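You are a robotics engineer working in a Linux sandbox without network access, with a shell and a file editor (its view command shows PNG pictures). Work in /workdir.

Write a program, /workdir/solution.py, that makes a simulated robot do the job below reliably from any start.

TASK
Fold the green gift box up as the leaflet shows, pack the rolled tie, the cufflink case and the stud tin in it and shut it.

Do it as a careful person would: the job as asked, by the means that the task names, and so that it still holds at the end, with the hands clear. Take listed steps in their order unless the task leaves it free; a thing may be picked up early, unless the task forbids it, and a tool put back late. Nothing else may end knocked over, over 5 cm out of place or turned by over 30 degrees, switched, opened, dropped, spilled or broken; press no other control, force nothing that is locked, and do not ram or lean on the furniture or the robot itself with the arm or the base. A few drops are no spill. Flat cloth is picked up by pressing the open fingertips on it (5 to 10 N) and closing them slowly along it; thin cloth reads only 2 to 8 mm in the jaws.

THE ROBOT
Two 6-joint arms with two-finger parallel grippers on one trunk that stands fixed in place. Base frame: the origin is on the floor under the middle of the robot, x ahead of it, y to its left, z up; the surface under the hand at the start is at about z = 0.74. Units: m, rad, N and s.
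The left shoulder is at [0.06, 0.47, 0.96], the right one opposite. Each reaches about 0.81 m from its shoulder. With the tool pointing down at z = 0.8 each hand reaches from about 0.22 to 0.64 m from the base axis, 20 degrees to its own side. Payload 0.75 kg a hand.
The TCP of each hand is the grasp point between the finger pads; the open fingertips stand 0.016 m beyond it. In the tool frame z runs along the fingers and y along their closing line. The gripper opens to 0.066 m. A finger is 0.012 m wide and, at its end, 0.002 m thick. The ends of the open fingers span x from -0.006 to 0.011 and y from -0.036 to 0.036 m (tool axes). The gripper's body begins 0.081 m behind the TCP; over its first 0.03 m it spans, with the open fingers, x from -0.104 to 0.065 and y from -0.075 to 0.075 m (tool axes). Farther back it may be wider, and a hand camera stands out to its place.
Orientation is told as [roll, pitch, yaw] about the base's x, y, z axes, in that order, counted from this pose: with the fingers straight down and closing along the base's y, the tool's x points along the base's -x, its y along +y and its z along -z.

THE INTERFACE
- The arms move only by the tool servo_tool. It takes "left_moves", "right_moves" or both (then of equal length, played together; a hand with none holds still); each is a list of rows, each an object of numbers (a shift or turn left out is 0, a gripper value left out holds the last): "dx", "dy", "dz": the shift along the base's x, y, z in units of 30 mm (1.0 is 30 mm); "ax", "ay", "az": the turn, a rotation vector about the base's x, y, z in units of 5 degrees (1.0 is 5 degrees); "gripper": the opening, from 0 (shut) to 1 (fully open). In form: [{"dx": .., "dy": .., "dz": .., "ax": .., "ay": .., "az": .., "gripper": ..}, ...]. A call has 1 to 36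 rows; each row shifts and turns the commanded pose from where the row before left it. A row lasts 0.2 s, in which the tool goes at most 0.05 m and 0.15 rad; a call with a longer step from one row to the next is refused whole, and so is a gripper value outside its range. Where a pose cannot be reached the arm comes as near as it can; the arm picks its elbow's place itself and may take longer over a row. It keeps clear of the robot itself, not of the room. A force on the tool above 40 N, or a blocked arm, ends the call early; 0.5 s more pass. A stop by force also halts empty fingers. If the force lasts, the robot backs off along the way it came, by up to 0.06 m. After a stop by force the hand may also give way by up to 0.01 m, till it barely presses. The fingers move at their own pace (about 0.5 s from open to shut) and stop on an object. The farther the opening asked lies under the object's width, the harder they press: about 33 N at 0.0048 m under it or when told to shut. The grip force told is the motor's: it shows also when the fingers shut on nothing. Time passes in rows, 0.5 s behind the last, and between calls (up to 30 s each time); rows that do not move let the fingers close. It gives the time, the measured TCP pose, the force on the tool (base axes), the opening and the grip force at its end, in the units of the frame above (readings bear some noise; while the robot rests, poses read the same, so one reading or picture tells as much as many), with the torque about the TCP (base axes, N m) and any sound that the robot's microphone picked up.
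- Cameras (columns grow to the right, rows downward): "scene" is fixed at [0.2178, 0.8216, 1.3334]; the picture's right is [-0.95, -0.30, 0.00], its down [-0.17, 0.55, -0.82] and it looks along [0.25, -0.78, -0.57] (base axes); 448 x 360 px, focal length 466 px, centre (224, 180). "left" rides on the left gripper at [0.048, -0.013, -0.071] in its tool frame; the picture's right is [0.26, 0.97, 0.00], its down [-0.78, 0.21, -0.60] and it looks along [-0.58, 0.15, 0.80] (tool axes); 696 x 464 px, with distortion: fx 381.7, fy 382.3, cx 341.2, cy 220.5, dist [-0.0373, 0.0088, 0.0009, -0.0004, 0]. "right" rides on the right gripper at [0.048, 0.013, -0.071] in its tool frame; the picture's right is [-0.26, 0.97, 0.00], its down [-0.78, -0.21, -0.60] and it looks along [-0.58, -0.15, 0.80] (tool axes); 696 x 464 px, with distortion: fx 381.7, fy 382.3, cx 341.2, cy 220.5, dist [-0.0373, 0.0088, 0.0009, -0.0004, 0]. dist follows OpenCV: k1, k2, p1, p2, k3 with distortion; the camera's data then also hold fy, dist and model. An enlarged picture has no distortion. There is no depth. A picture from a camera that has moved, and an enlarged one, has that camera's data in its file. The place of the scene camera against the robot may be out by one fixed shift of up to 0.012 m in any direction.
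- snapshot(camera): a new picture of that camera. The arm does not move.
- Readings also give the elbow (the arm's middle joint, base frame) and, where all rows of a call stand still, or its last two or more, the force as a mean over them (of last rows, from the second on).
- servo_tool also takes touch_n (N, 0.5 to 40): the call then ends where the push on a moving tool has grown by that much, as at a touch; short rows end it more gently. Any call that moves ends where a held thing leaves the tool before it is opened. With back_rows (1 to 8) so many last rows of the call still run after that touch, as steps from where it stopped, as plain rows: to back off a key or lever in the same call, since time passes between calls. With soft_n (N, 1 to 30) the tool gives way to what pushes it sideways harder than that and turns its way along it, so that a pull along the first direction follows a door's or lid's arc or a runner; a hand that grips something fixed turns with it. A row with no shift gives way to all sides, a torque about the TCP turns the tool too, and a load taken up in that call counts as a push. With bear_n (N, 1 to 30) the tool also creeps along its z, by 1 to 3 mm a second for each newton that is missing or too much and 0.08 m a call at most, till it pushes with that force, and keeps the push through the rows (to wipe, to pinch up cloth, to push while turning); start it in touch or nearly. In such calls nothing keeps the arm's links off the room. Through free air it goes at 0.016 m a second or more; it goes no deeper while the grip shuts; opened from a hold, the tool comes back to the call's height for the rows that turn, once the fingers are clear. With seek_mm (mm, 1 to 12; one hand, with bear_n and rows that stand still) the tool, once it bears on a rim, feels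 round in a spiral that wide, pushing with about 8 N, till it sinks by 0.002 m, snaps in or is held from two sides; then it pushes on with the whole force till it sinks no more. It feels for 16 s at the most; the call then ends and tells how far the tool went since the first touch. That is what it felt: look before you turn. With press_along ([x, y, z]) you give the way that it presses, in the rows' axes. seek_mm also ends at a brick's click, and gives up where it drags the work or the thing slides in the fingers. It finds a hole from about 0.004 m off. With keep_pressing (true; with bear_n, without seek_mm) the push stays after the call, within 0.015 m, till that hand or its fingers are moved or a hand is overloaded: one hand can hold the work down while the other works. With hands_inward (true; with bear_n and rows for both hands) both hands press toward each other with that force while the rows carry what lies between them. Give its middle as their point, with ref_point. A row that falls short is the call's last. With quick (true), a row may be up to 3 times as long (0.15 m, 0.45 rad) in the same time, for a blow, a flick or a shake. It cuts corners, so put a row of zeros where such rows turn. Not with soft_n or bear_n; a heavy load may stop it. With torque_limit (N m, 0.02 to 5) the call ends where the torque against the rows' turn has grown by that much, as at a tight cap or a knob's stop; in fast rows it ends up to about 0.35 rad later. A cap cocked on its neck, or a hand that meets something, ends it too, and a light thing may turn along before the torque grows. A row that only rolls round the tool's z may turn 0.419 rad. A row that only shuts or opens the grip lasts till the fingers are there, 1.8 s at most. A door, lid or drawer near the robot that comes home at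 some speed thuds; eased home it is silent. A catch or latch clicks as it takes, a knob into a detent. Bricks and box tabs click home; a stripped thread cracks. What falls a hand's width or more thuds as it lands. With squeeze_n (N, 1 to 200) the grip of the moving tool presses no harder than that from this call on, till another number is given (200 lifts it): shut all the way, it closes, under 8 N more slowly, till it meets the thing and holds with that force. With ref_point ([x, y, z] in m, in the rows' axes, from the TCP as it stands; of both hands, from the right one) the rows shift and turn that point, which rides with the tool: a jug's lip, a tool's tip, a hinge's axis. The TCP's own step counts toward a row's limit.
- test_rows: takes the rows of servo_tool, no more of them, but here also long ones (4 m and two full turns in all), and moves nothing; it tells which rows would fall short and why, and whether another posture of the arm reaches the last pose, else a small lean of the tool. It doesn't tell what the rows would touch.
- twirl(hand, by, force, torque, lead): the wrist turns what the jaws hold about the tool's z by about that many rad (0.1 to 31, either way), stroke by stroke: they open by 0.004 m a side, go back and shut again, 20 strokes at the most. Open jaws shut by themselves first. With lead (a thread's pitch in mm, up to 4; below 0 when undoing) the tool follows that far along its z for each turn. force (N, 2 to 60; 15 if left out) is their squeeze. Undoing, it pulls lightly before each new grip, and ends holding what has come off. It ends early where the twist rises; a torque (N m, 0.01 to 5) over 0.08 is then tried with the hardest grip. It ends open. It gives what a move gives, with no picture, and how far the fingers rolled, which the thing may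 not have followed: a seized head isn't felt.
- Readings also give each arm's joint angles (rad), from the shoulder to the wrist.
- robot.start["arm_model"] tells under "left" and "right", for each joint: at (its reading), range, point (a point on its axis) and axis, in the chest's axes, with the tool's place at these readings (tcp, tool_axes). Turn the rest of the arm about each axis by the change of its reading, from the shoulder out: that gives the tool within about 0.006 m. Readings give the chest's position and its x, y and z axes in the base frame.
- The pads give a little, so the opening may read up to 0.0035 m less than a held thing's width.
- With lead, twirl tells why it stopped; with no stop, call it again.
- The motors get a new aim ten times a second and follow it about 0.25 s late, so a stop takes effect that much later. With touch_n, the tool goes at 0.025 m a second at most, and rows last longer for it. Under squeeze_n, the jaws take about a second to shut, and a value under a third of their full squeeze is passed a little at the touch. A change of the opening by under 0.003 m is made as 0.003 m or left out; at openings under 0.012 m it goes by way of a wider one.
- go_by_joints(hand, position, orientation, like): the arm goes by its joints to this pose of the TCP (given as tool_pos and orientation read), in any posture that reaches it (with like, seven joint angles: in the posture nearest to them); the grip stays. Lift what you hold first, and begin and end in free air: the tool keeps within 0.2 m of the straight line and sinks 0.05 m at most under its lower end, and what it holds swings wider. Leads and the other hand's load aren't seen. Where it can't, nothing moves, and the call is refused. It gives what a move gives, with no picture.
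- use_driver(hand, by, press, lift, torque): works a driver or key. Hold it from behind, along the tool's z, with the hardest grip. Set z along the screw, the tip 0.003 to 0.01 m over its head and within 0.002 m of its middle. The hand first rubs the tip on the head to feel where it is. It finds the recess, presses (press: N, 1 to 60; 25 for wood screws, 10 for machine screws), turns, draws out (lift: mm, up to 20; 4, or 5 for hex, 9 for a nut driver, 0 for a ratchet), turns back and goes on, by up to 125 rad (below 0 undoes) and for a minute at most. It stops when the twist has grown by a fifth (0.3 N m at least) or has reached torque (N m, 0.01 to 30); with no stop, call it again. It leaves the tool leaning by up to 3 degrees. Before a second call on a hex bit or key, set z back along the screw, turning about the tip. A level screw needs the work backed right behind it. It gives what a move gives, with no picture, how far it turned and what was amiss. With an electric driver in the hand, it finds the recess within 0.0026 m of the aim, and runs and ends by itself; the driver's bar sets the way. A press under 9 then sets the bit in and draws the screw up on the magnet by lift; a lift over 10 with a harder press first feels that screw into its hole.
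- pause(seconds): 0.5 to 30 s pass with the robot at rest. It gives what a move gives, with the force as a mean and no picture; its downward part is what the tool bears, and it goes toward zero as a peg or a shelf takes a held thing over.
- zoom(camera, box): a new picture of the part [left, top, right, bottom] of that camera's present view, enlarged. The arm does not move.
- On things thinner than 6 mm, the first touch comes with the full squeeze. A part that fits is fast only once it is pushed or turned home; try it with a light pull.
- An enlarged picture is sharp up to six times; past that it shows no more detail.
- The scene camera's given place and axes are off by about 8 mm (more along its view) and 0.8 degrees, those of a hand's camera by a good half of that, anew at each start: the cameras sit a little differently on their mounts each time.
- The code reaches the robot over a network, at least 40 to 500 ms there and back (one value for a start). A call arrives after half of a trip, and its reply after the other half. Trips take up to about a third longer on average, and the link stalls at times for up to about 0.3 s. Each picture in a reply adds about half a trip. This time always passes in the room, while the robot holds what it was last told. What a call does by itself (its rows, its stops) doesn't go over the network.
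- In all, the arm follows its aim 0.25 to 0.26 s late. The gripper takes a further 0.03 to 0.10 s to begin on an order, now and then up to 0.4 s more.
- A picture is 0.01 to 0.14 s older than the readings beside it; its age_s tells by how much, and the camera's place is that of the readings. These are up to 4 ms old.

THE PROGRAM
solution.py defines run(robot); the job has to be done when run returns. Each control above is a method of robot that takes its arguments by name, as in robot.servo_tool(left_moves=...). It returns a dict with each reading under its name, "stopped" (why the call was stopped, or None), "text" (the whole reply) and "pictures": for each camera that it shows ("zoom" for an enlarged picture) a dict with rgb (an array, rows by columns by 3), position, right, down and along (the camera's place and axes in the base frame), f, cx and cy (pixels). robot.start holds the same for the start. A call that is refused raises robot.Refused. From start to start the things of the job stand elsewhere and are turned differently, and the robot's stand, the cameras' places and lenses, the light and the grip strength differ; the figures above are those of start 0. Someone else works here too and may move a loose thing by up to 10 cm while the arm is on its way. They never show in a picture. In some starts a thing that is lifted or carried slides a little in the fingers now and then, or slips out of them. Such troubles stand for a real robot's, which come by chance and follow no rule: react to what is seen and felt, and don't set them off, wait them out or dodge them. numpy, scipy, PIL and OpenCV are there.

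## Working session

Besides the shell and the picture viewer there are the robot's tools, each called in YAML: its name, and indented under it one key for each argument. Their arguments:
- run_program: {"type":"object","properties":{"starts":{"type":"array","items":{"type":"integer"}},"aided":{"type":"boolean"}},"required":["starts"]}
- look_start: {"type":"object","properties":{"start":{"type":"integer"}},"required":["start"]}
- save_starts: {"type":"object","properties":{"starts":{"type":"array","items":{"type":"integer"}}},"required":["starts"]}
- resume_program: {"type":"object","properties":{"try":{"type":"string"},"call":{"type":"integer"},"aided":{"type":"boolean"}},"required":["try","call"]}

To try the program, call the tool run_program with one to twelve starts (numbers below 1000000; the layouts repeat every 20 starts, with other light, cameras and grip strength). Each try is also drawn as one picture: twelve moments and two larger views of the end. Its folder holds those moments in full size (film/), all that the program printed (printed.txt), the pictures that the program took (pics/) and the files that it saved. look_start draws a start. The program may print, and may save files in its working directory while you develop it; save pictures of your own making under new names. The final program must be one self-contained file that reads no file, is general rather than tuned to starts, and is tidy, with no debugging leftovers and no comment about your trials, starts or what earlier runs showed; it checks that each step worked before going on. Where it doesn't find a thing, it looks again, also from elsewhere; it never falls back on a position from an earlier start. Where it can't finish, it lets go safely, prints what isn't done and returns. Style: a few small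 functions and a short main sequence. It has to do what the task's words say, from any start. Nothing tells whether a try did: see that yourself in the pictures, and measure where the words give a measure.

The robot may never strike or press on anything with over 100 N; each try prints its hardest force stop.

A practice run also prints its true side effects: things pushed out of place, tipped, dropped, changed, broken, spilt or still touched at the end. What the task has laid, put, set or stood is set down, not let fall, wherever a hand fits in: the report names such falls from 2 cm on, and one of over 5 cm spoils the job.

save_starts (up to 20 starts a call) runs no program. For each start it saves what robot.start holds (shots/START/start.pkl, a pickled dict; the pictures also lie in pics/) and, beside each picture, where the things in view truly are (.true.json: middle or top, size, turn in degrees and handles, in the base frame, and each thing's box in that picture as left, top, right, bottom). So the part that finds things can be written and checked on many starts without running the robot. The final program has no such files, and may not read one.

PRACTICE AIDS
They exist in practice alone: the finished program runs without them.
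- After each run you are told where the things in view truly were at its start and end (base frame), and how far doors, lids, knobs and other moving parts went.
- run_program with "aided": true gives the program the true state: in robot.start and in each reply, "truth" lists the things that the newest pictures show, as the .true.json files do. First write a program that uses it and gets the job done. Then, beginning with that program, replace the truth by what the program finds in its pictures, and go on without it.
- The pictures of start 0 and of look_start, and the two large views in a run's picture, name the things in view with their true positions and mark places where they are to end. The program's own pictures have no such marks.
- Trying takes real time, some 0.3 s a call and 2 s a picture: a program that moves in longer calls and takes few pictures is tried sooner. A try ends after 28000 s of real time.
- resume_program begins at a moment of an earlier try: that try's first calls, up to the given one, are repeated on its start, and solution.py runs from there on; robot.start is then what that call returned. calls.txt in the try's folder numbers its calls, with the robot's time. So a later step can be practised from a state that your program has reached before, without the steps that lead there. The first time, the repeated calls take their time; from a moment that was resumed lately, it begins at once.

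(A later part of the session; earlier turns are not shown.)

```bash
cd /workdir; cat dev/src/c_card.py dev/src/d_sight.py dev/src/e_things.py
```

```text
# ---------------------------------------------------------------- the card

def mirrored(half):
    return half + [(-u, v) for u, v in half[::-1]]


def blank_panels():
    """name: (parent, a point of the crease, the way from the crease to the free edge, convex outline)"""
    panels = {
        'floor': (None, (0, -81.5), (0, 1), mirrored([(91.5, -81.5), (91.5, 81.5)])),
        'front': ('floor', (0, -81.5), (0, -1), mirrored([(91.5, -129.7), (91.5, -81.5)])),
        'top': ('front', (0, -129.7), (0, -1), mirrored([(88.5, -136.5), (88.5, -129.7)])),
        'inner': ('top', (0, -136.5), (0, -1), mirrored([(85.6, -183.2), (88.5, -136.5)])),
        'back': ('floor', (0, 81.5), (0, 1), mirrored([(91.5, 81.5), (91.5, 129.5)])),
        'lid': ('back', (0, 129.5), (0, 1), mirrored([(87.5, 129.5), (87.5, 282.8)])),
        'flap': ('lid', (0, 282.8), (0, 1), mirrored([(82, 282.8), (70.3, 322.2)]))}
    for s, n in ((-1, '-'), (1, '+')):
        for name, parent, point, way, outline in (
                ('side', 'floor', (91.5, 0), (1, 0), [(91.5, -80), (139.5, -80), (139.5, 78.3), (91.5, 78.3)]),
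                ('front ear', 'side' + n, (0, -78.3), (0, -1),
                 [(94.7, -78.3), (94.7, -138.8), (127.4, -138.8), (137.5, -119), (137.5, -78.3)]),
                ('back ear', 'side' + n, (0, 78.3), (0, 1),
                 [(94.7, 78.3), (94.7, 133), (127.5, 133), (137.5, 113), (137.5, 78.3)]),
                ('wing', 'lid', (86.9, 0), (1, 0),
                 [(86.9, 135), (98.6, 139.1), (110, 150), (119.3, 164.4), (126.8, 179.5), (126.8, 260.6), (86.9, 276)]),
                ('tab', 'inner', (0, -183.2), (0, -1), [(32, -183.2), (34, -186.1), (65, -186.1), (67, -183.2)])):
            panels[name + n] = (parent, (s * point[0], point[1]), (s * way[0], way[1]), [(s * u, v) for u, v in outline])
    return panels


PANELS = blank_panels()
NAMES = list(PANELS)


def panel_frames(angles):
    """The turns and shifts that take each panel from its flat place to where the crease angles put it."""
    frames = {None: (np.eye(3), np.zeros(3))}
    for (name, (parent, point, way, _)), angle in zip(PANELS.items(), angles):
        R, hinge = about(np.array([way[1], -way[0], 0]), angle), np.array([*point, THICK / 2])
        frames[name] = frames[parent][0] @ R, frames[parent][0] @ (hinge - R @ hinge) + frames[parent][1]
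    return [np.array([frames[name][k] for name in NAMES]) for k in (0, 1)]


def placed(frames, panel, points):
    return np.einsum('nij,nj->ni', frames[0][panel], points) + frames[1][panel]


def slab(name):
    """A panel as the planes that bound it, and which of them are printed green rather than cut."""
    corners = np.array(PANELS[name][3], float)
    ends = np.roll(corners, -1, 0)
    normals = (ends - corners) @ np.array([[0, -1], [1, 0]])
    normals *= (np.sign(((corners - corners.mean(0)) * normals).sum(1)) / np.linalg.norm(normals, axis=1))[:, None]
    creased = [(np.abs((corners - point) @ way) < 2) & (np.abs((ends - point) @ way) < 2)
               for other, (parent, point, way, _) in PANELS.items() if name in (other, parent) and 'tab' not in other]
    return (np.vstack([np.c_[normals, 0 * normals[:, 0]], UP, -UP]), np.r_[(normals * corners).sum(1), THICK, 0],
            np.r_[np.any(creased + [np.zeros(len(corners), bool)], 0), True, True])


def rim_samples(spacing=5.0):
    """Points along both rims and the middle of every panel's edges: (panel, point, way along the edge)."""
    rows = []
    for i, name in enumerate(NAMES):
        corners = np.array(PANELS[name][3], float)
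        for a, b in zip(corners, np.roll(corners, -1, 0)):
            n = int(np.linalg.norm(b - a) / spacing)
            rows += [[i, *(a + (b - a) * (k + 0.5) / n), z, *unit(b - a), 0] for k in range(n) for z in (0, THICK / 2, THICK)]
    rows = np.array(rows)
    return rows[:, 0].astype(int), rows[:, 1:4], rows[:, 4:]


def face_samples(spacing=20):
    """Points spread over the panels: (panel, point)."""
    grid = np.array([(u, v, THICK / 2) for u in range(-130, 131, spacing) for v in range(-175, 320, spacing)])
    panel, spot = np.nonzero([(grid @ normals.T < offsets).all(1) for normals, offsets, _ in SLABS])
    return panel, grid[spot]


SLABS = [slab(name) for name in NAMES]
RIM_PANEL, RIM_POINT, RIM_ALONG = rim_samples()
FACE_PANEL, FACE_POINT = face_samples()


def cast(frames, origin, rays):
    """How far each ray goes till it meets the card, and whether the card is green there."""
    depth, green = np.full(len(rays), np.inf), np.zeros(len(rays), bool)
    for R, t, (normals, offsets, printed) in zip(*frames, SLABS):
        rate = normals @ R.T @ rays.T + 1e-12
        at = (offsets + 0.1 - normals @ R.T @ (origin - t))[:, None] / rate
        entering = np.where(rate < 0, at, -np.inf)
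        near = entering.max(0)
        hit = np.flatnonzero((near < np.where(rate > 0, at, np.inf).min(0)) & (near > 0) & (near < depth))
        depth[hit], green[hit] = near[hit], printed[entering[:, hit].argmax(0)]
    return depth, green
# ---------------------------------------------------------------- seeing the box

class Photo:
    """An undistorted, white-balanced picture, with the joint angles that it was taken at."""

    def __init__(self, picture, arm=None):
        self.arm, self.q = arm, arm and arm.q
        self.K = np.array([[picture['f'], 0, picture['cx'] - 0.5],
                           [0, picture.get('fy', picture['f']), picture['cy'] - 0.5], [0, 0, 1]])
        rgb = cv2.undistort(np.asarray(picture['rgb']), self.K, np.array(picture.get('dist', np.zeros(5)), float))
        rgb = cv2.GaussianBlur(rgb.astype(np.float32), (0, 0), 0.8)
        low = rgb.min(2)
        pale = (low > 0.7 * np.percentile(low, 98)) & (low > 0.6 * rgb.max(2))
        self.rgb = rgb / np.median(rgb[pale] if pale.sum() > 500 else rgb.reshape(-1, 3), 0)
        self.red, self.green = self.rgb[..., 0], self.rgb[..., 1] - self.rgb[..., 0]
        self.card = np.where(self.green > 0.2 * self.red + 0.025, 1, np.where(self.red > 0.4, -1, 0)).astype(np.float32)
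        axes = np.array([picture['right'], picture['down'], picture['along']]).T
        self.given = Rotation.from_matrix(axes).as_matrix(), 1000 * np.array(picture['position'])

    def pixels(self, camera, points):
        seen = (points - camera[1]) @ camera[0]
        return (seen / np.maximum(seen[..., 2:], 1.0) @ self.K.T)[..., :2]

    def rays(self, camera, pixels):
        return np.c_[pixels, np.ones(len(pixels))] @ np.linalg.inv(self.K).T @ camera[0].T

    @staticmethod
    def sample(image, pixels):
        return cv2.remap(image, np.clip(pixels, -9, 9999).astype(np.float32), None, cv2.INTER_LINEAR)


def expected_edges(photo, camera, frames, ids):
    """Those of the rim samples where green should end (a step), or where a cut edge should show as a tan line
    on green (a ridge): their ids, pixels, normals away from the green, and whether they are ridges."""
    points = placed(frames, RIM_PANEL[ids], RIM_POINT[ids])
    px, depth = photo.pixels(camera, points), (points - camera[1]) @ camera[0][:, 2]
    keep = (depth > 30) & (px > 5).all(1) & (px < np.array(photo.red.shape[::-1]) - 6).all(1)
    keep[keep] = cast(frames, camera[1], photo.rays(camera, px[keep]))[0] > depth[keep] - 1
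    ids, px, depth = ids[keep], px[keep], depth[keep]
    along = photo.pixels(camera, placed(frames, RIM_PANEL[ids], RIM_POINT[ids] + RIM_ALONG[ids])) - px
    normal = along[:, ::-1] * [1, -1] / (np.linalg.norm(along, axis=1)[:, None] + 1e-9)
    across = np.multiply.outer([-4.5, -0.4, 0.4, 4.5], normal * (photo.K[0, 0] / depth)[:, None])
    a, b, c, d = cast(frames, camera[1], photo.rays(camera, (px + across).reshape(-1, 2)))[1].reshape(4, -1)
    middle = RIM_POINT[ids, 2] == THICK / 2
    side = np.where(middle, a & d & ~b & ~c, (a & b & ~c & ~d).astype(int) - (d & c & ~b & ~a))
    keep = side != 0
    return ids[keep], px[keep], (normal * side[:, None])[keep], middle[keep]


def edge_strength(photo, px, normal, ridge, reach):
    """How clearly each expected edge shows, pixel by pixel from -reach to reach along its normal, and whether
    something dark hides the place."""
    line = px[:, None] + normal[:, None] * np.arange(-reach - 4.0, reach + 5)[:, None]
    green, red = photo.sample(photo.green, line), photo.sample(photo.red, line)
    k = np.arange(4, 2 * reach + 5)
    step = (green[:, k - 1] + green[:, k - 2] - green[:, k + 1] - green[:, k + 2]) / 2
    step *= (green[:, k - 3] > 0.2 * red[:, k - 3] + 0.025) & (green[:, k + 3] < 0.06) & (red[:, k + 3] > 0.3)
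    tint = green / (red + 0.15)
    line = 0.6 * ((tint[:, k - 3] + tint[:, k + 3]) / 2 - tint[:, k]) * (np.minimum(tint[:, k - 4], tint[:, k + 4]) > 0.15)
    hidden = ((red < 0.3) & (tint < 0.15))[:, [reach, reach + 8]].any(1)
    return np.where(ridge[:, None], line, step), hidden


def find_edges(photo, camera, frames, reach):
    """The expected edges that show within reach: (ids, where they show, normals), and the share that shows."""
    ids, px, normal, ridge = expected_edges(photo, camera, frames, np.arange(len(RIM_PANEL)))
    if not len(ids):
        return ids, px, normal, 0
    strength, hidden = edge_strength(photo, px, normal, ridge, reach + 1)
    before, here, after = strength[:, :-2], strength[:, 1:-1], strength[:, 2:]
    peak = (here >= before) & (here > after) & (here > CLEAR_EDGE)
    shift = np.arange(-reach, reach + 1) + 0.5 * (before - after) / np.minimum(before - 2 * here + after, -1e-9)
    shift = shift[np.arange(len(ids)), np.where(peak, np.abs(shift), np.inf).argmin(1)]
    found = peak.any(1)
    return ids[found], (px + normal * shift[:, None])[found], normal[found], found.sum() / (np.sum(found | ~hidden) + 10)


CLEAR_EDGE = 0.06
POSE, ANGLES = slice(24, 27), slice(27, None)
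ARM_DOUBT = [0.03] * 6 + [0.007] * 3 + [4.0, 4.0, 8.0]
WOBBLE = np.array([0.001] * 3 + [0.3] * 3)


class Sight:
    """What the pictures tell: for each arm the errors of its joints and of its camera's mount, then the
    place of the box (x, y, yaw) and the angles of its creases."""

    def __init__(self, arms):
        self.arms = arms
        self.state = np.zeros(27 + len(NAMES))
        self.doubt = np.diag(np.square(ARM_DOUBT * 2))

    def __getitem__(self, name):
        return self.state[ANGLES][NAMES.index(name)]

    def expect(self, name, angle):
        self.state[ANGLES][NAMES.index(name)] = angle

    @property
    def axes(self):
        return about(UP, self.state[POSE][2])

    def at(self, u, v, z):
        return np.array([*self.state[POSE][:2], TABLE]) + self.axes @ [u, v, z]

    def camera(self, photo, state=None, wobble=np.zeros(6)):
        """Where a picture's camera truly was."""
        if photo.arm is None:
            return photo.given
        errors = (self.state if state is None else state)[12 * self.arms.index(photo.arm):][:12]
        (R0, p0), (R1, p1) = photo.arm.chain(photo.q)[:2], photo.arm.chain(photo.q + errors[:6])[:2]
        R, p = R1 @ R0.T @ photo.given[0], p1 + R1 @ R0.T @ (photo.given[1] - p0)
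        return R @ turn(errors[6:9] + wobble[:3]), p + R @ (errors[9:] + wobble[3:])

    def view(self, photo, state, wobble=np.zeros(6)):
        """The camera and the panels in the box's frame."""
        (R, p), (x, y, yaw) = self.camera(photo, state, wobble), state[POSE]
        back = about(UP, -yaw)
        return (back @ R, back @ (p - [x, y, TABLE])), panel_frames(state[ANGLES])

    def locate(self, photos, spans):
        """Tries places of the box round the present one, for the one that lies best on the green."""
        points = placed(panel_frames(self.state[ANGLES]), FACE_PANEL, FACE_POINT)
        grid = [here + np.arange(-span, span + 1, step) for here, span, step in zip(self.state[POSE], spans, (10, 10, 4))]
        places = np.array([(x, y, TABLE) for x in grid[0] for y in grid[1]])
        scores = np.zeros((len(grid[2]), len(places)))
        for photo in photos:
            camera, card = self.camera(photo), cv2.GaussianBlur(photo.card, (0, 0), 3)
            for score, yaw in zip(scores, grid[2]):
                score += photo.sample(card, photo.pixels(camera, places[:, None] + points @ about(UP, yaw).T)).sum(1)
        i, j = np.unravel_index(scores.argmax(), scores.shape)
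        self.state[POSE] = *places[j, :2], grid[2][i]

    def search(self, photos, name, angles):
        """Tries angles of a crease, for the one at which its panel's edges show best."""
        ids, scores = np.flatnonzero(RIM_PANEL == NAMES.index(name)), np.zeros(len(angles))
        for i, angle in enumerate(angles):
            self.expect(name, angle)
            for photo in photos:
                _, px, normal, ridge = expected_edges(photo, *self.view(photo, self.state), ids)
                if len(px):
                    strength, hidden = edge_strength(photo, px, normal, ridge, 2)
                    scores[i] += np.sum(np.clip(strength.max(1) / CLEAR_EDGE - 1, -0.5, 1) * ~hidden)
        self.expect(name, angles[scores.argmax()])

    def misses(self, photo, state, wobble, edges):
        ids, px, normal, _ = edges
        camera, frames = self.view(photo, state, wobble)
        return ((photo.pixels(camera, placed(frames, RIM_PANEL[ids], RIM_POINT[ids])) - px) * normal).sum(1)

    def fit(self, photos, reaches, calibrate=False):
        """Moves the state till the card's edges lie on those in the pictures; gives the share of them that show."""
        n, bent = len(self.state), [abs(self[name]) > 1.5 for name in NAMES]
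        loose = [0 if calibrate or name == 'floor' or 'tab' in name else 8 if b else 1 for name, b in zip(NAMES, bent)]
        scale = np.r_[np.array(ARM_DOUBT * 2) * calibrate, 100, 100, 30, loose, np.tile(WOBBLE, len(photos))]
        start, moved = np.r_[self.state, np.zeros(6 * len(photos))], np.zeros(len(scale))
        prior = np.eye(len(scale))
        prior[:24, :24] = np.linalg.inv(self.doubt / np.outer(ARM_DOUBT * 2, ARM_DOUBT * 2))
        for reach in reaches:
            prior[n:, n:] = np.eye(len(scale) - n) / max(1, reach / 3) ** 2
            H, slope, shares = prior.copy(), prior @ moved, []
            for i, photo in enumerate(photos):
                now, own = start + moved * scale, slice(n + 6 * i, n + 6 * i + 6)
                edges = find_edges(photo, *self.view(photo, now[:n], now[own]), reach)
                shares.append(edges[3])
                miss, J = self.misses(photo, now[:n], now[own], edges), np.zeros((len(edges[0]), len(scale)))
                for k in np.r_[12 * self.arms.index(photo.arm) + np.arange(12), 24:n, own]:
                    if scale[k]:
                        nudged = now + 1e-3 * scale * (np.arange(len(scale)) == k)
                        J[:, k] = (self.misses(photo, nudged[:n], nudged[own], edges) - miss) / 1e-3
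                weight = 0.25 / (max(reach / 4, 0.6) ** 2 + miss ** 2)
                H, slope = H + J.T @ (J * weight[:, None]), slope + J.T @ (weight * miss)
            moved -= np.linalg.solve(H, slope)
        self.state = (start + moved * scale)[:n]
        if calibrate:
            self.doubt = np.linalg.inv(H)[:24, :24] * np.outer(scale[:24], scale[:24])
            for i, arm in enumerate(self.arms):
                arm.offset = self.state[12 * i:][:6]
        return shares
# ---------------------------------------------------------------- seeing the things

def ring(radius):
    return [(radius * cos(a), radius * sin(a)) for a in range(0, 360, 20)]


Thing = namedtuple('Thing', 'name outline width height colour berth')
TIE = Thing('rolled tie', ring(25), 50, 34, lambda r, g, b: (r > 1.12 * g + 0.04) & (b > 0.85 * g), (42, 28))
CASE = Thing('cufflink case', mirrored([(29, -22), (31, -20), (31, 20), (29, 22)]), 44, 26,
             lambda r, g, b: (b > 1.08 * np.maximum(r, g) + 0.005) & (r < 0.5), (-34, 26))
TIN = Thing('stud tin', ring(23), 46, 22, lambda r, g, b: (b < 0.78 * g) & (r > g) & (r > 0.3), (0, -32))
THINGS = TIE, CASE, TIN


def overlap(a, b):
    common = cv2.intersectConvexConvex(a, b)[0]
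    return common / (cv2.contourArea(a) + cv2.contourArea(b) - common)


def find_thing(thing, photo, camera):
    """The patch of the thing's colour that has its shape best: (how well, the middle of its foot, its yaw)."""
    mask = thing.colour(*np.moveaxis(photo.rgb, 2, 0)).astype(np.uint8)
    mask = cv2.morphologyEx(cv2.morphologyEx(mask, cv2.MORPH_OPEN, np.ones((3, 3))), cv2.MORPH_CLOSE, np.ones((9, 9)))
    body = np.array([(x, y, z) for x, y in thing.outline for z in (0, thing.height)])
    best = 0, None, None
    for patch in cv2.findContours(mask, cv2.RETR_EXTERNAL, cv2.CHAIN_APPROX_SIMPLE)[0]:
        seen = cv2.convexHull(patch).astype(np.float32)
        if cv2.contourArea(seen) < 300:
            continue
        for yaw in range(0, 180 if thing is CASE else 1, 3):
            foot = ground_under(photo, camera, seen, thing.height / 2)
            if not (190 < foot[0] < 760 and abs(foot[1]) < 560):
                break
            silhouette = lambda: cv2.convexHull(photo.pixels(camera, foot + body @ about(UP, yaw).T).astype(np.float32))
            foot = 2 * foot - ground_under(photo, camera, silhouette(), thing.height / 2)
            best = max(best, (overlap(seen, silhouette()), foot, yaw), key=lambda found: found[0])
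    return best


def ground_under(photo, camera, polygon, height):
    """The spot of the table under the point, at that height, which shows in the middle of a polygon."""
    m = cv2.moments(polygon)
    ray = photo.rays(camera, [[m['m10'] / m['m00'], m['m01'] / m['m00']]])[0]
    return camera[1] + ray * (TABLE + height - camera[1][2]) / min(ray[2], -1e-3) - UP * height
```

```bash
cd /workdir; cat dev/fold.py dev/fold3.py
```

```text
"""aided physics development of the whole job, second edition"""
from xp import *
import clear
U,V=np.eye(3)[:2]
def unit(a): a=np.array(a,float); return a/np.linalg.norm(a)
def leaning(way,deg): return turn(np.cross(UP,unit(way))*np.radians(deg))
def rad(d): return np.radians(d)
TRACE=[]
class Job(X):
    def dump(s): X.dump(s); pickle.dump(TRACE,open('trace.pkl','wb'))
    near={}; skip=()
    def play(s,arm,joints,grips,*a,**k):
        A=s.angles(); other=s.other(arm)
        for q,g in list(zip(joints,grips))[::-3]:
            for key,(d,what) in clear.report({arm.side:(*arm.pose(q),g),other.side:(*other.pose(),other.width)},s.o,s.B,A,s.skip).items():
                if d<s.near.get(key,(20,))[0]: s.near[key]=(d,what)
        ok=Rig.play(s,arm,joints,grips,*a,**k); ok or s.say(arm,'STOP'); TRACE.append((arm.side,arm.q,arm.aim.copy(),arm.force,np.array(s.reply[arm.side+'_torque']),arm.load,arm.sense)); s.calls+=(len(joints)-1)//36+1; return ok
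    calls=0
    def note(s,tag):
        print(f'== {tag} t={s.reply["time"]}',tr(s.reply),'|',' '.join(f'{k} {d:.0f} {w};' for k,(d,w) in s.near.items())); s.near={}; s.skip=()
    def other(s,arm): return s.left if arm is s.right else s.right
    def look(s): s.frame()
    def home(s,arm):
        sg=1 if arm is s.left else -1; s.reach(arm,DOWN,np.array([300,sg*300,1000.]),arm.grip)
    def reach(s,arm,R,p,grip,high=130):
        R0,p0=arm.pose(arm.goal)
        if p0[2]<TABLE+high-10: s.follow(arm,[(R0,np.r_[p0[:2],TABLE+high],arm.grip)],pace=20)
        s.goto(arm,R,np.r_[p[:2],max(TABLE+high,p[2])],grip)
        if p[2]<TABLE+high: s.follow(arm,[(R,p,grip)],pace=15)
    def pin(s,arm,uv,N=20,lean=25,z=3,way=None,shove=0):
        c=s.W(*uv,z+1.5); to=(arm.points[1]-c)*[1,1,0] if way is None else way
        R=leaning(to,lean)@tool(np.cross(UP,-to)); p=c-R@[0,0,TIP]
        s.reach(arm,R,p+UP*8,0); s.follow(arm,[(R,p,0)],pace=3,push=-UP*N,squeeze_n=10)
        if np.any(shove): s.follow(arm,[(R,p,0)],pace=3,push=-UP*N+shove)
        s.ease(arm)
    def unpin(s,arm):
        R,p=arm.pose(); s.follow(arm,[(R,p,arm.grip)],pace=3); s.follow(arm,[(R,p+UP*30,arm.grip)],pace=10)
    def bring(s,x,y,yaw,ends=(-105,230),middle=55):
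        for _ in range(7):
            s.look(); B=turn(UP*rad(yaw)); err=lambda vc:s.B.T@(np.array([x,y,TABLE])+B@[0,vc,0]-s.W(0,vc,0))
            front,lid,mid=err(ends[0]),err(ends[1]),err(middle)
            twist=abs(front[0]-lid[0])
            if twist<18 and abs(err(0)[0])<5 and abs(err(0)[1])<12: return s.note('brought')
            vc=middle if twist<max(18,0.5*np.linalg.norm(mid)) else ends[0] if abs(front[0])>abs(lid[0]) else ends[1]
            d=s.B@err(vc)*1.07; c=s.W(0,vc,0); arm=s.left if c[1]+d[1]/2>0 else s.right; s.home(s.other(arm))
            psi=-err(vc)[0]*(vc-65)/((vc-65)**2+167**2)*0.8
            to=(arm.points[1]-c)*[1,1,0]; sg=np.sign(to@s.B[:,1]); R=leaning(s.B[:,1]*sg,15)@tool(s.B[:,0]*sg); p=c+UP*4.5-R@[0,0,TIP]; Q=turn(UP*psi)
            s.reach(arm,R,p+UP*8,66); push=-UP*18+unit(d)*12
            s.follow(arm,[(R,p,66)],pace=3,push=-UP*18); s.follow(arm,[(R,p,66),(Q@R,c+d+Q@(p-c),66)],pace=8,push=push); s.unpin(arm); s.note(f'dragged {vc} {d[:2]}')
    def ear(s,name,to=165,pin=None,lean=25):
        s.look(); sg=1 if name[-1]=='+' else -1; front=name[0]=='f'; vv=-116 if front else 111; A=s.angles(); a=s.right if front else s.left; e=-1 if front else 1
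        R=tool(s.B[:,1])
        def E(al,z=0):
            p,Q=s.spot(name,(sg*137.5,vv,0),{**A,name:al}); n=unit(-Q[:,2]*[1,1,0])
            return R,p+n*8+UP*(z-18+TIP),0
        s.reach(a,*E(A[name]-20,0))
        if pin: s.pin(s.other(a),pin,lean=lean)
        s.follow(a,[E(x) for x in np.linspace(A[name]-20,to,14)[1:]],pace=6); s.say(a,f'ear {name}')
        s.follow(a,[E(to-25,12),E(to-40,50)],pace=6); s.note(name)
    def edge(s,name,along,facing):
        s.look(); _,pt,way,_=PANELS[name]; out=s.B@[*way,0]; H=s.W(*(np.array(pt)+np.abs(way[::-1])*along),0)
        R0=tool(out); R0=R0 if R0[:,0]@facing<0 else tool(-out)
        return out,H,np.cross(out,UP),R0,np.sign(R0[:,1]@out)
    def nick(s,a,name,along,L,facing,N=15,f0=5,f=13,roll=21,dphi=0,verbose=False):
        out,H,axis,R0,g=s.edge(name,along,facing)
        def P(phi,w,edge,dz=0,grip=None):
            R=turn(axis*rad(phi+dphi))@R0; z=max(3,-w*np.sin(rad(phi)))
            return R,H+out*(edge-w)+UP*(z+dz)-R@[0,-g*w/2,TIP],w if grip is None else grip
        say=lambda t:s.say(a,t) if verbose else 0
        s.reach(a,*P(-5,66,L+6,8))
        s.follow(a,[P(-5,66,L+6)],pace=3,push=-UP*8,at=(0,g*33,TIP)); say('down')
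        s.follow(a,[P(-5,66,L-4)],pace=2,push=-UP*8-out*8,at=(0,g*33,TIP)); say('dragged')
        s.follow(a,[P(0,64,L-8,grip=0)],pace=1.2,push=-UP*N-out*N*0.55,at=(0,-g*31,TIP),squeeze_n=f0) if not setattr(a,'grip',0) else 0; say('landed'); w=a.width
        s.follow(a,[P(0,w,L-9,grip=0)],pace=30,push=-UP*N-out*N*0.55,at=(0,-g*31,TIP),squeeze_n=f); say('firm')
        for phi in ((7,14,roll) if verbose else (roll,)):
            s.follow(a,[P(phi,w,L-9-phi/5,grip=0)],pace=3,push=-UP*N-out*N*0.55,at=(0,-g*31,TIP)); say('rolled')
        top=s.ang(TRUE[name]); w2=a.width
        s.follow(a,[P(4,w,L-13,grip=0)],pace=6,push=-UP*8,at=(0,-g*31,TIP),squeeze_n=5); s.follow(a,[P(4,w,L-13,grip=66)],pace=40); s.follow(a,[P(4,w,L-13,30,grip=66)],pace=10); 
        print('NICK',name,dict(N=N,f0=f0,f=f,dphi=dphi),'w %.1f %.1f'%(w,w2),'top',top,'rest',s.ang(TRUE[name]),tr(s.reply)[:34])
    def sweep(s,a,name,along,L,to,facing,pin,lean=25,extra=7,N=17,S=12,verbose=False):
        out,H,axis,R0,g=s.edge(name,along,facing); R=turn(axis*rad(-3))@R0; at=(0,33*g,TIP); T=lambda a_,z:(R,H+out*a_+UP*z-R@at,66)
        rest=s.ang(TRUE[name]); gap=L*np.sin(rad(rest)); e=L*np.cos(rad(rest)); z0=max(0,gap-12)
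        s.reach(a,*T(e+8,z0+8)); s.pin(s.other(a),pin,lean=lean,N=N); s.say(s.other(a),'pin')
        s.follow(a,[T(e+6,z0)],pace=2,push=-UP*3*(z0==0),at=at)
        s.follow(a,[T(e,z0)],pace=2,push=-UP*2*(z0==0)-out*(S-2),at=at)
        for th in [t for t in (20,30,40,50,60,75,90,105,120,135,150,165) if rest+5<t<to-5]+[to]:
            t=rad(th); tang=-out*np.sin(t)+UP*np.cos(t)
            push=-out*np.interp(th,[35,75],[S,S/2])+UP*np.interp(th,[30,60],[3,0]) if th<=90 else tang*np.interp(th,[130,150],[S/2,S/2+extra])
            below=np.interp(th,[30,90],[gap-z0,9])
            s.follow(a,[T(L*np.cos(t)+1.5*np.sin(t),L*np.sin(t)-below) if th<=90 else T((L-9)*np.cos(t)+1.5*np.sin(t),(L-9)*np.sin(t)+1.5-1.5*np.cos(t))],pace=4,push=push,at=at)
            if th in (30,90,to) or verbose: s.say(a,f'arc {th}')
        s.follow(a,[T(L*np.cos(rad(min(to,135)))+3,L*0.8),T(-0.3*L,L+8),T(10,L+15)] if to>100 else [T(25,L-5),T(35,L+10)],pace=7); s.unpin(s.other(a)); s.note(name)
    def crease(s,a,name,along,L,to,facing,pin,pose,want,**k):
        for _ in range(4):
            rest=s.ang(TRUE[name])
            if rest>want: return
            s.bring(*pose); s.home(s.other(a))
            if rest<3.5: s.nick(a,name,along,L,facing,f=15)
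            if s.ang(TRUE[name])>=3.5: s.sweep(a,name,along,L,to,facing,pin,**k)
    def pry(s,a,name,along,L,facing,pin,N=17,f=11,S=16,top=32,lean=25,verbose=False):
        out,H,axis,R0,g=s.edge(name,along,facing); R=turn(axis*rad(-4))@R0; at=(0,33*g,TIP); T=lambda a_,z,grip=66:(R,H+out*a_+UP*z-R@at,grip)
        say=lambda t:s.say(a,t) if verbose else 0
        s.reach(a,*T(L+6,8)); s.pin(s.other(a),pin,lean=lean,N=N,shove=out*6); s.say(s.other(a),'pin') if verbose else 0
        s.follow(a,[T(L+6,0)],pace=2,push=-UP*6,at=at); say('down')
        s.follow(a,[T(L,0)],pace=2,push=-UP*6-out*S,at=at); say('pushed')
        s.clasp(a,0,rows=3,squeeze_n=f); say('squeezed'); w=a.width; res=[]
        E=lambda th:T(L*np.cos(rad(th)),L*np.sin(rad(th)),0)
        for th in ((8,16,24,top) if verbose else (top,)):
            s.follow(a,[E(t) for t in np.linspace(s.ang(TRUE[name]) if verbose else 0,th,4)[1:]],pace=2.5,push=UP*2-out*S,at=at); say('lift')
        print('PRY',name,dict(N=N,f=f,S=S),'w %.1f %.1f'%(w,a.width),'top',s.ang(TRUE[name]),'F',a.force,s.other(a).force,tr(s.reply)[:34])
        s.follow(a,[E(top)[:2]+(a.width,)],pace=50); s.follow(a,[T(L+8,L*0.4,66)],pace=10); s.unpin(a); s.unpin(s.other(a)); s.note('rest')
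"""aided physics development of the whole job, third edition"""
from fold import *
import fold
class Job(fold.Job):
    def pin(s,arm,uv,N=17,lean=25,z=3,shove=0):
        c=s.W(*uv,z+1.5); sg=1 if arm is s.left else -1
        R=leaning(s.B[:,1]*sg,lean)@tool(s.B[:,0]*sg); p=c-R@[0,0,TIP]
        s.reach(arm,R,p+UP*8,0); s.follow(arm,[(R,p,0)],pace=3,push=-UP*N,squeeze_n=10)
        if np.any(shove): s.follow(arm,[(R,p,0)],pace=3,push=-UP*N+shove)
        s.ease(arm)
    def pry(s,a,name,along,L,facing,pin,S=15,f=9.5,top=30,lean=25,verbose=False):
        out,H,axis,R0,g=s.edge(name,along,facing); R=turn(axis*rad(-4))@R0; at=(0,33*g,TIP); T=lambda a_,z,grip=66:(R,H+out*a_+UP*z-R@at,grip)
        say=lambda t,a=a:s.say(a,t) if verbose else 0
        s.reach(a,*T(L+6,8)); s.follow(a,[T(L+6,0)],pace=2,push=-UP*10,at=at); s.ease(a); say('down')
        s.pin(s.other(a),pin,lean=lean,shove=out*S*0.55); say('pin',s.other(a))
        s.follow(a,[T(L,0)],pace=2,push=-UP*13-out*S,at=at); say('pushed')
        s.clasp(a,0,rows=3,squeeze_n=f); w=a.width; say('squeezed')
        E=lambda th:T(L*np.cos(rad(th)),L*np.sin(rad(th)),0)
        for ths in ([[t] for t in np.linspace(0,top,7)[1:]] if verbose else [np.linspace(0,top,4)[1:]]):
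            s.follow(a,[E(t) for t in ths],pace=2.5,push=UP*2-out*S,at=at); say('lift')
        print('PRY',name,'w %.1f %.1f'%(w,a.width),'F',a.force,s.other(a).force,tr(s.reply))
        s.follow(a,[E(top)[:2]+(a.width,)],pace=50); s.follow(a,[T(L+8,L*0.4,66)],pace=10); s.unpin(a); s.unpin(s.other(a)); s.note('pried')
    def crease(s,a,name,L,facing,pose,first,second,to,**k):
        for i in range(4):
            if s.ang(TRUE[name])>10: break
            s.bring(*pose); s.home(s.other(a)); s.pry(a,name,first[0],L,facing,first[1],**k)
        s.sweep(a,name,second[0],L,to,facing,second[1])
    def sweep(s,a,name,along,L,to,facing,pin,lean=25,extra=7,S=9,verbose=False):
        out,H,axis,R0,g=s.edge(name,along,facing); R=turn(axis*rad(-3))@R0; at=(0,33*g,TIP); T=lambda a_,z:(R,H+out*a_+UP*z-R@at,66)
        rest=s.ang(TRUE[name]); gap=L*np.sin(rad(rest)); e=L*np.cos(rad(rest)); z0=max(0,gap-12)
        s.reach(a,*T(e+10,z0+8)); s.pin(s.other(a),pin,lean=lean)
        s.follow(a,[T(e+8,z0)],pace=3); s.follow(a,[T(e,z0)],pace=3,push=-out*S,at=at)
        for th in [t for t in (20,30,40,50,60,75,90,105,120,135,150,165) if rest+5<t<to-5]+[to]:
            t=rad(th); tang=-out*np.sin(t)+UP*np.cos(t)
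            push=-out*np.interp(th,[45,75],[S,S*0.6])+UP*np.interp(th,[30,60],[3,0]) if th<=90 else tang*np.interp(th,[130,150],[S*0.6,S*0.6+extra])
            below=np.interp(th,[45,90],[gap-z0,9])
            s.follow(a,[T(L*np.cos(t)+1.5*np.sin(t),L*np.sin(t)-below) if th<=90 else T((L-9)*np.cos(t)+1.5*np.sin(t),(L-9)*np.sin(t)+1.5-1.5*np.cos(t))],pace=4,push=push,at=at)
            if th in (90,to) or verbose: s.say(a,f'arc {th}')
        s.follow(a,[T(L*np.cos(rad(min(to,135)))+3,L*0.8),T(-0.3*L,L+8),T(10,L+15)] if to>100 else [T(0.5*L,L*0.8),T(L*0.9,L*0.7),T(L*0.9,L*1.2)],pace=7); s.unpin(s.other(a)); s.note(name)
    def ear(s,name,to=158,verbose=False):
        s.look(); sg=1 if name[-1]=='+' else -1; e=-1 if name[0]=='f' else 1; a=s.right if e<0 else s.left
        def E(al,flip,off=0,z=31,grip=5):
            d=s.B@[-sg*np.sin(rad(al)),e*np.cos(rad(al)),0]; R=tool(np.cross(UP,d)*flip)
            return R,s.W(sg*(91.5+off),e*78.3,z+TIP)+d*36,grip
        def cost(flip):
            for seed in (0,3,-3):
                q=a.q.copy(); q[5]=np.clip(q[5]+seed,-3,3); qs=[]
                for al in np.linspace(0,to,9):
                    q=a.solve(*E(al,flip)[:2],q)
                    if q is None: break
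                    qs.append(q)
                else: return max(abs(q[5]) for q in qs)
            return 99
        flip=min((1,-1),key=cost); print('flip',flip,cost(1),cost(-1))
        s.reach(a,*E(0,flip,14,31,62)); s.follow(a,[E(0,flip,0,31,5)],pace=6); s.say(a,'gripped') if verbose else 0
        s.follow(a,[E(x,flip) for x in np.linspace(0,to,12)[1:]],pace=12); s.say(a,f'ear {name}')
        s.follow(a,[E(110,flip),E(80,flip,grip=24),E(80,flip,z=65,grip=24)],pace=12); s.note(name)
    def roll(s,verbose=True):
        s.look(); a=s.right; u,v,_=s.B.T; R=tool(v); g=np.sign(R[:,1]@v)
        T=lambda vv,z,w=46:(R,s.W(0,vv-w/2,z+TIP),w)
        rest=s.ang('front wall'); E=lambda th:T(-81.5-101.7*np.cos(rad(th))-8,101.7*np.sin(rad(th))-13)
        R_,p,w=E(rest); s.reach(a,R_,p-v*12,w); s.pin(s.left,(0,40))
        s.follow(a,[E(t) for t in np.linspace(rest,90,4)],pace=6,push=v*2); s.say(a,'upright')
        for b in (15,30,45,60,75,90):
            t=rad(b); F=np.interp(b,[15,30,90],[8,11,6]); s.follow(a,[T(-81.5+39*np.sin(t)-3*np.cos(t),51.2+39*np.cos(t))],pace=4,push=F*(v*np.cos(t)-UP*np.sin(t))); s.say(a,f'over {b}')
            if b in (45,90): s.snap('scene','',s.W(0,-70,40),45)
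        for c in (15,30,45,60,75,90):
            t=rad(c); vv=-74.7+32*np.cos(t)+1.5*np.sin(t); s.follow(a,[T(vv,49.7-32*np.sin(t)+1.5*np.cos(t),max(9,vv+85))],pace=4,push=-UP*np.interp(c,[15,30,75],[10,10,0])); s.say(a,f'down {c}')
            if c in (45,90): s.snap('scene','',s.W(0,-70,40),45)
        s.clasp(a,0,squeeze_n=20); s.say(a,'squeezed')
        s.clasp(a,30); s.unpin(a); s.unpin(s.left); s.note('rolled')
```

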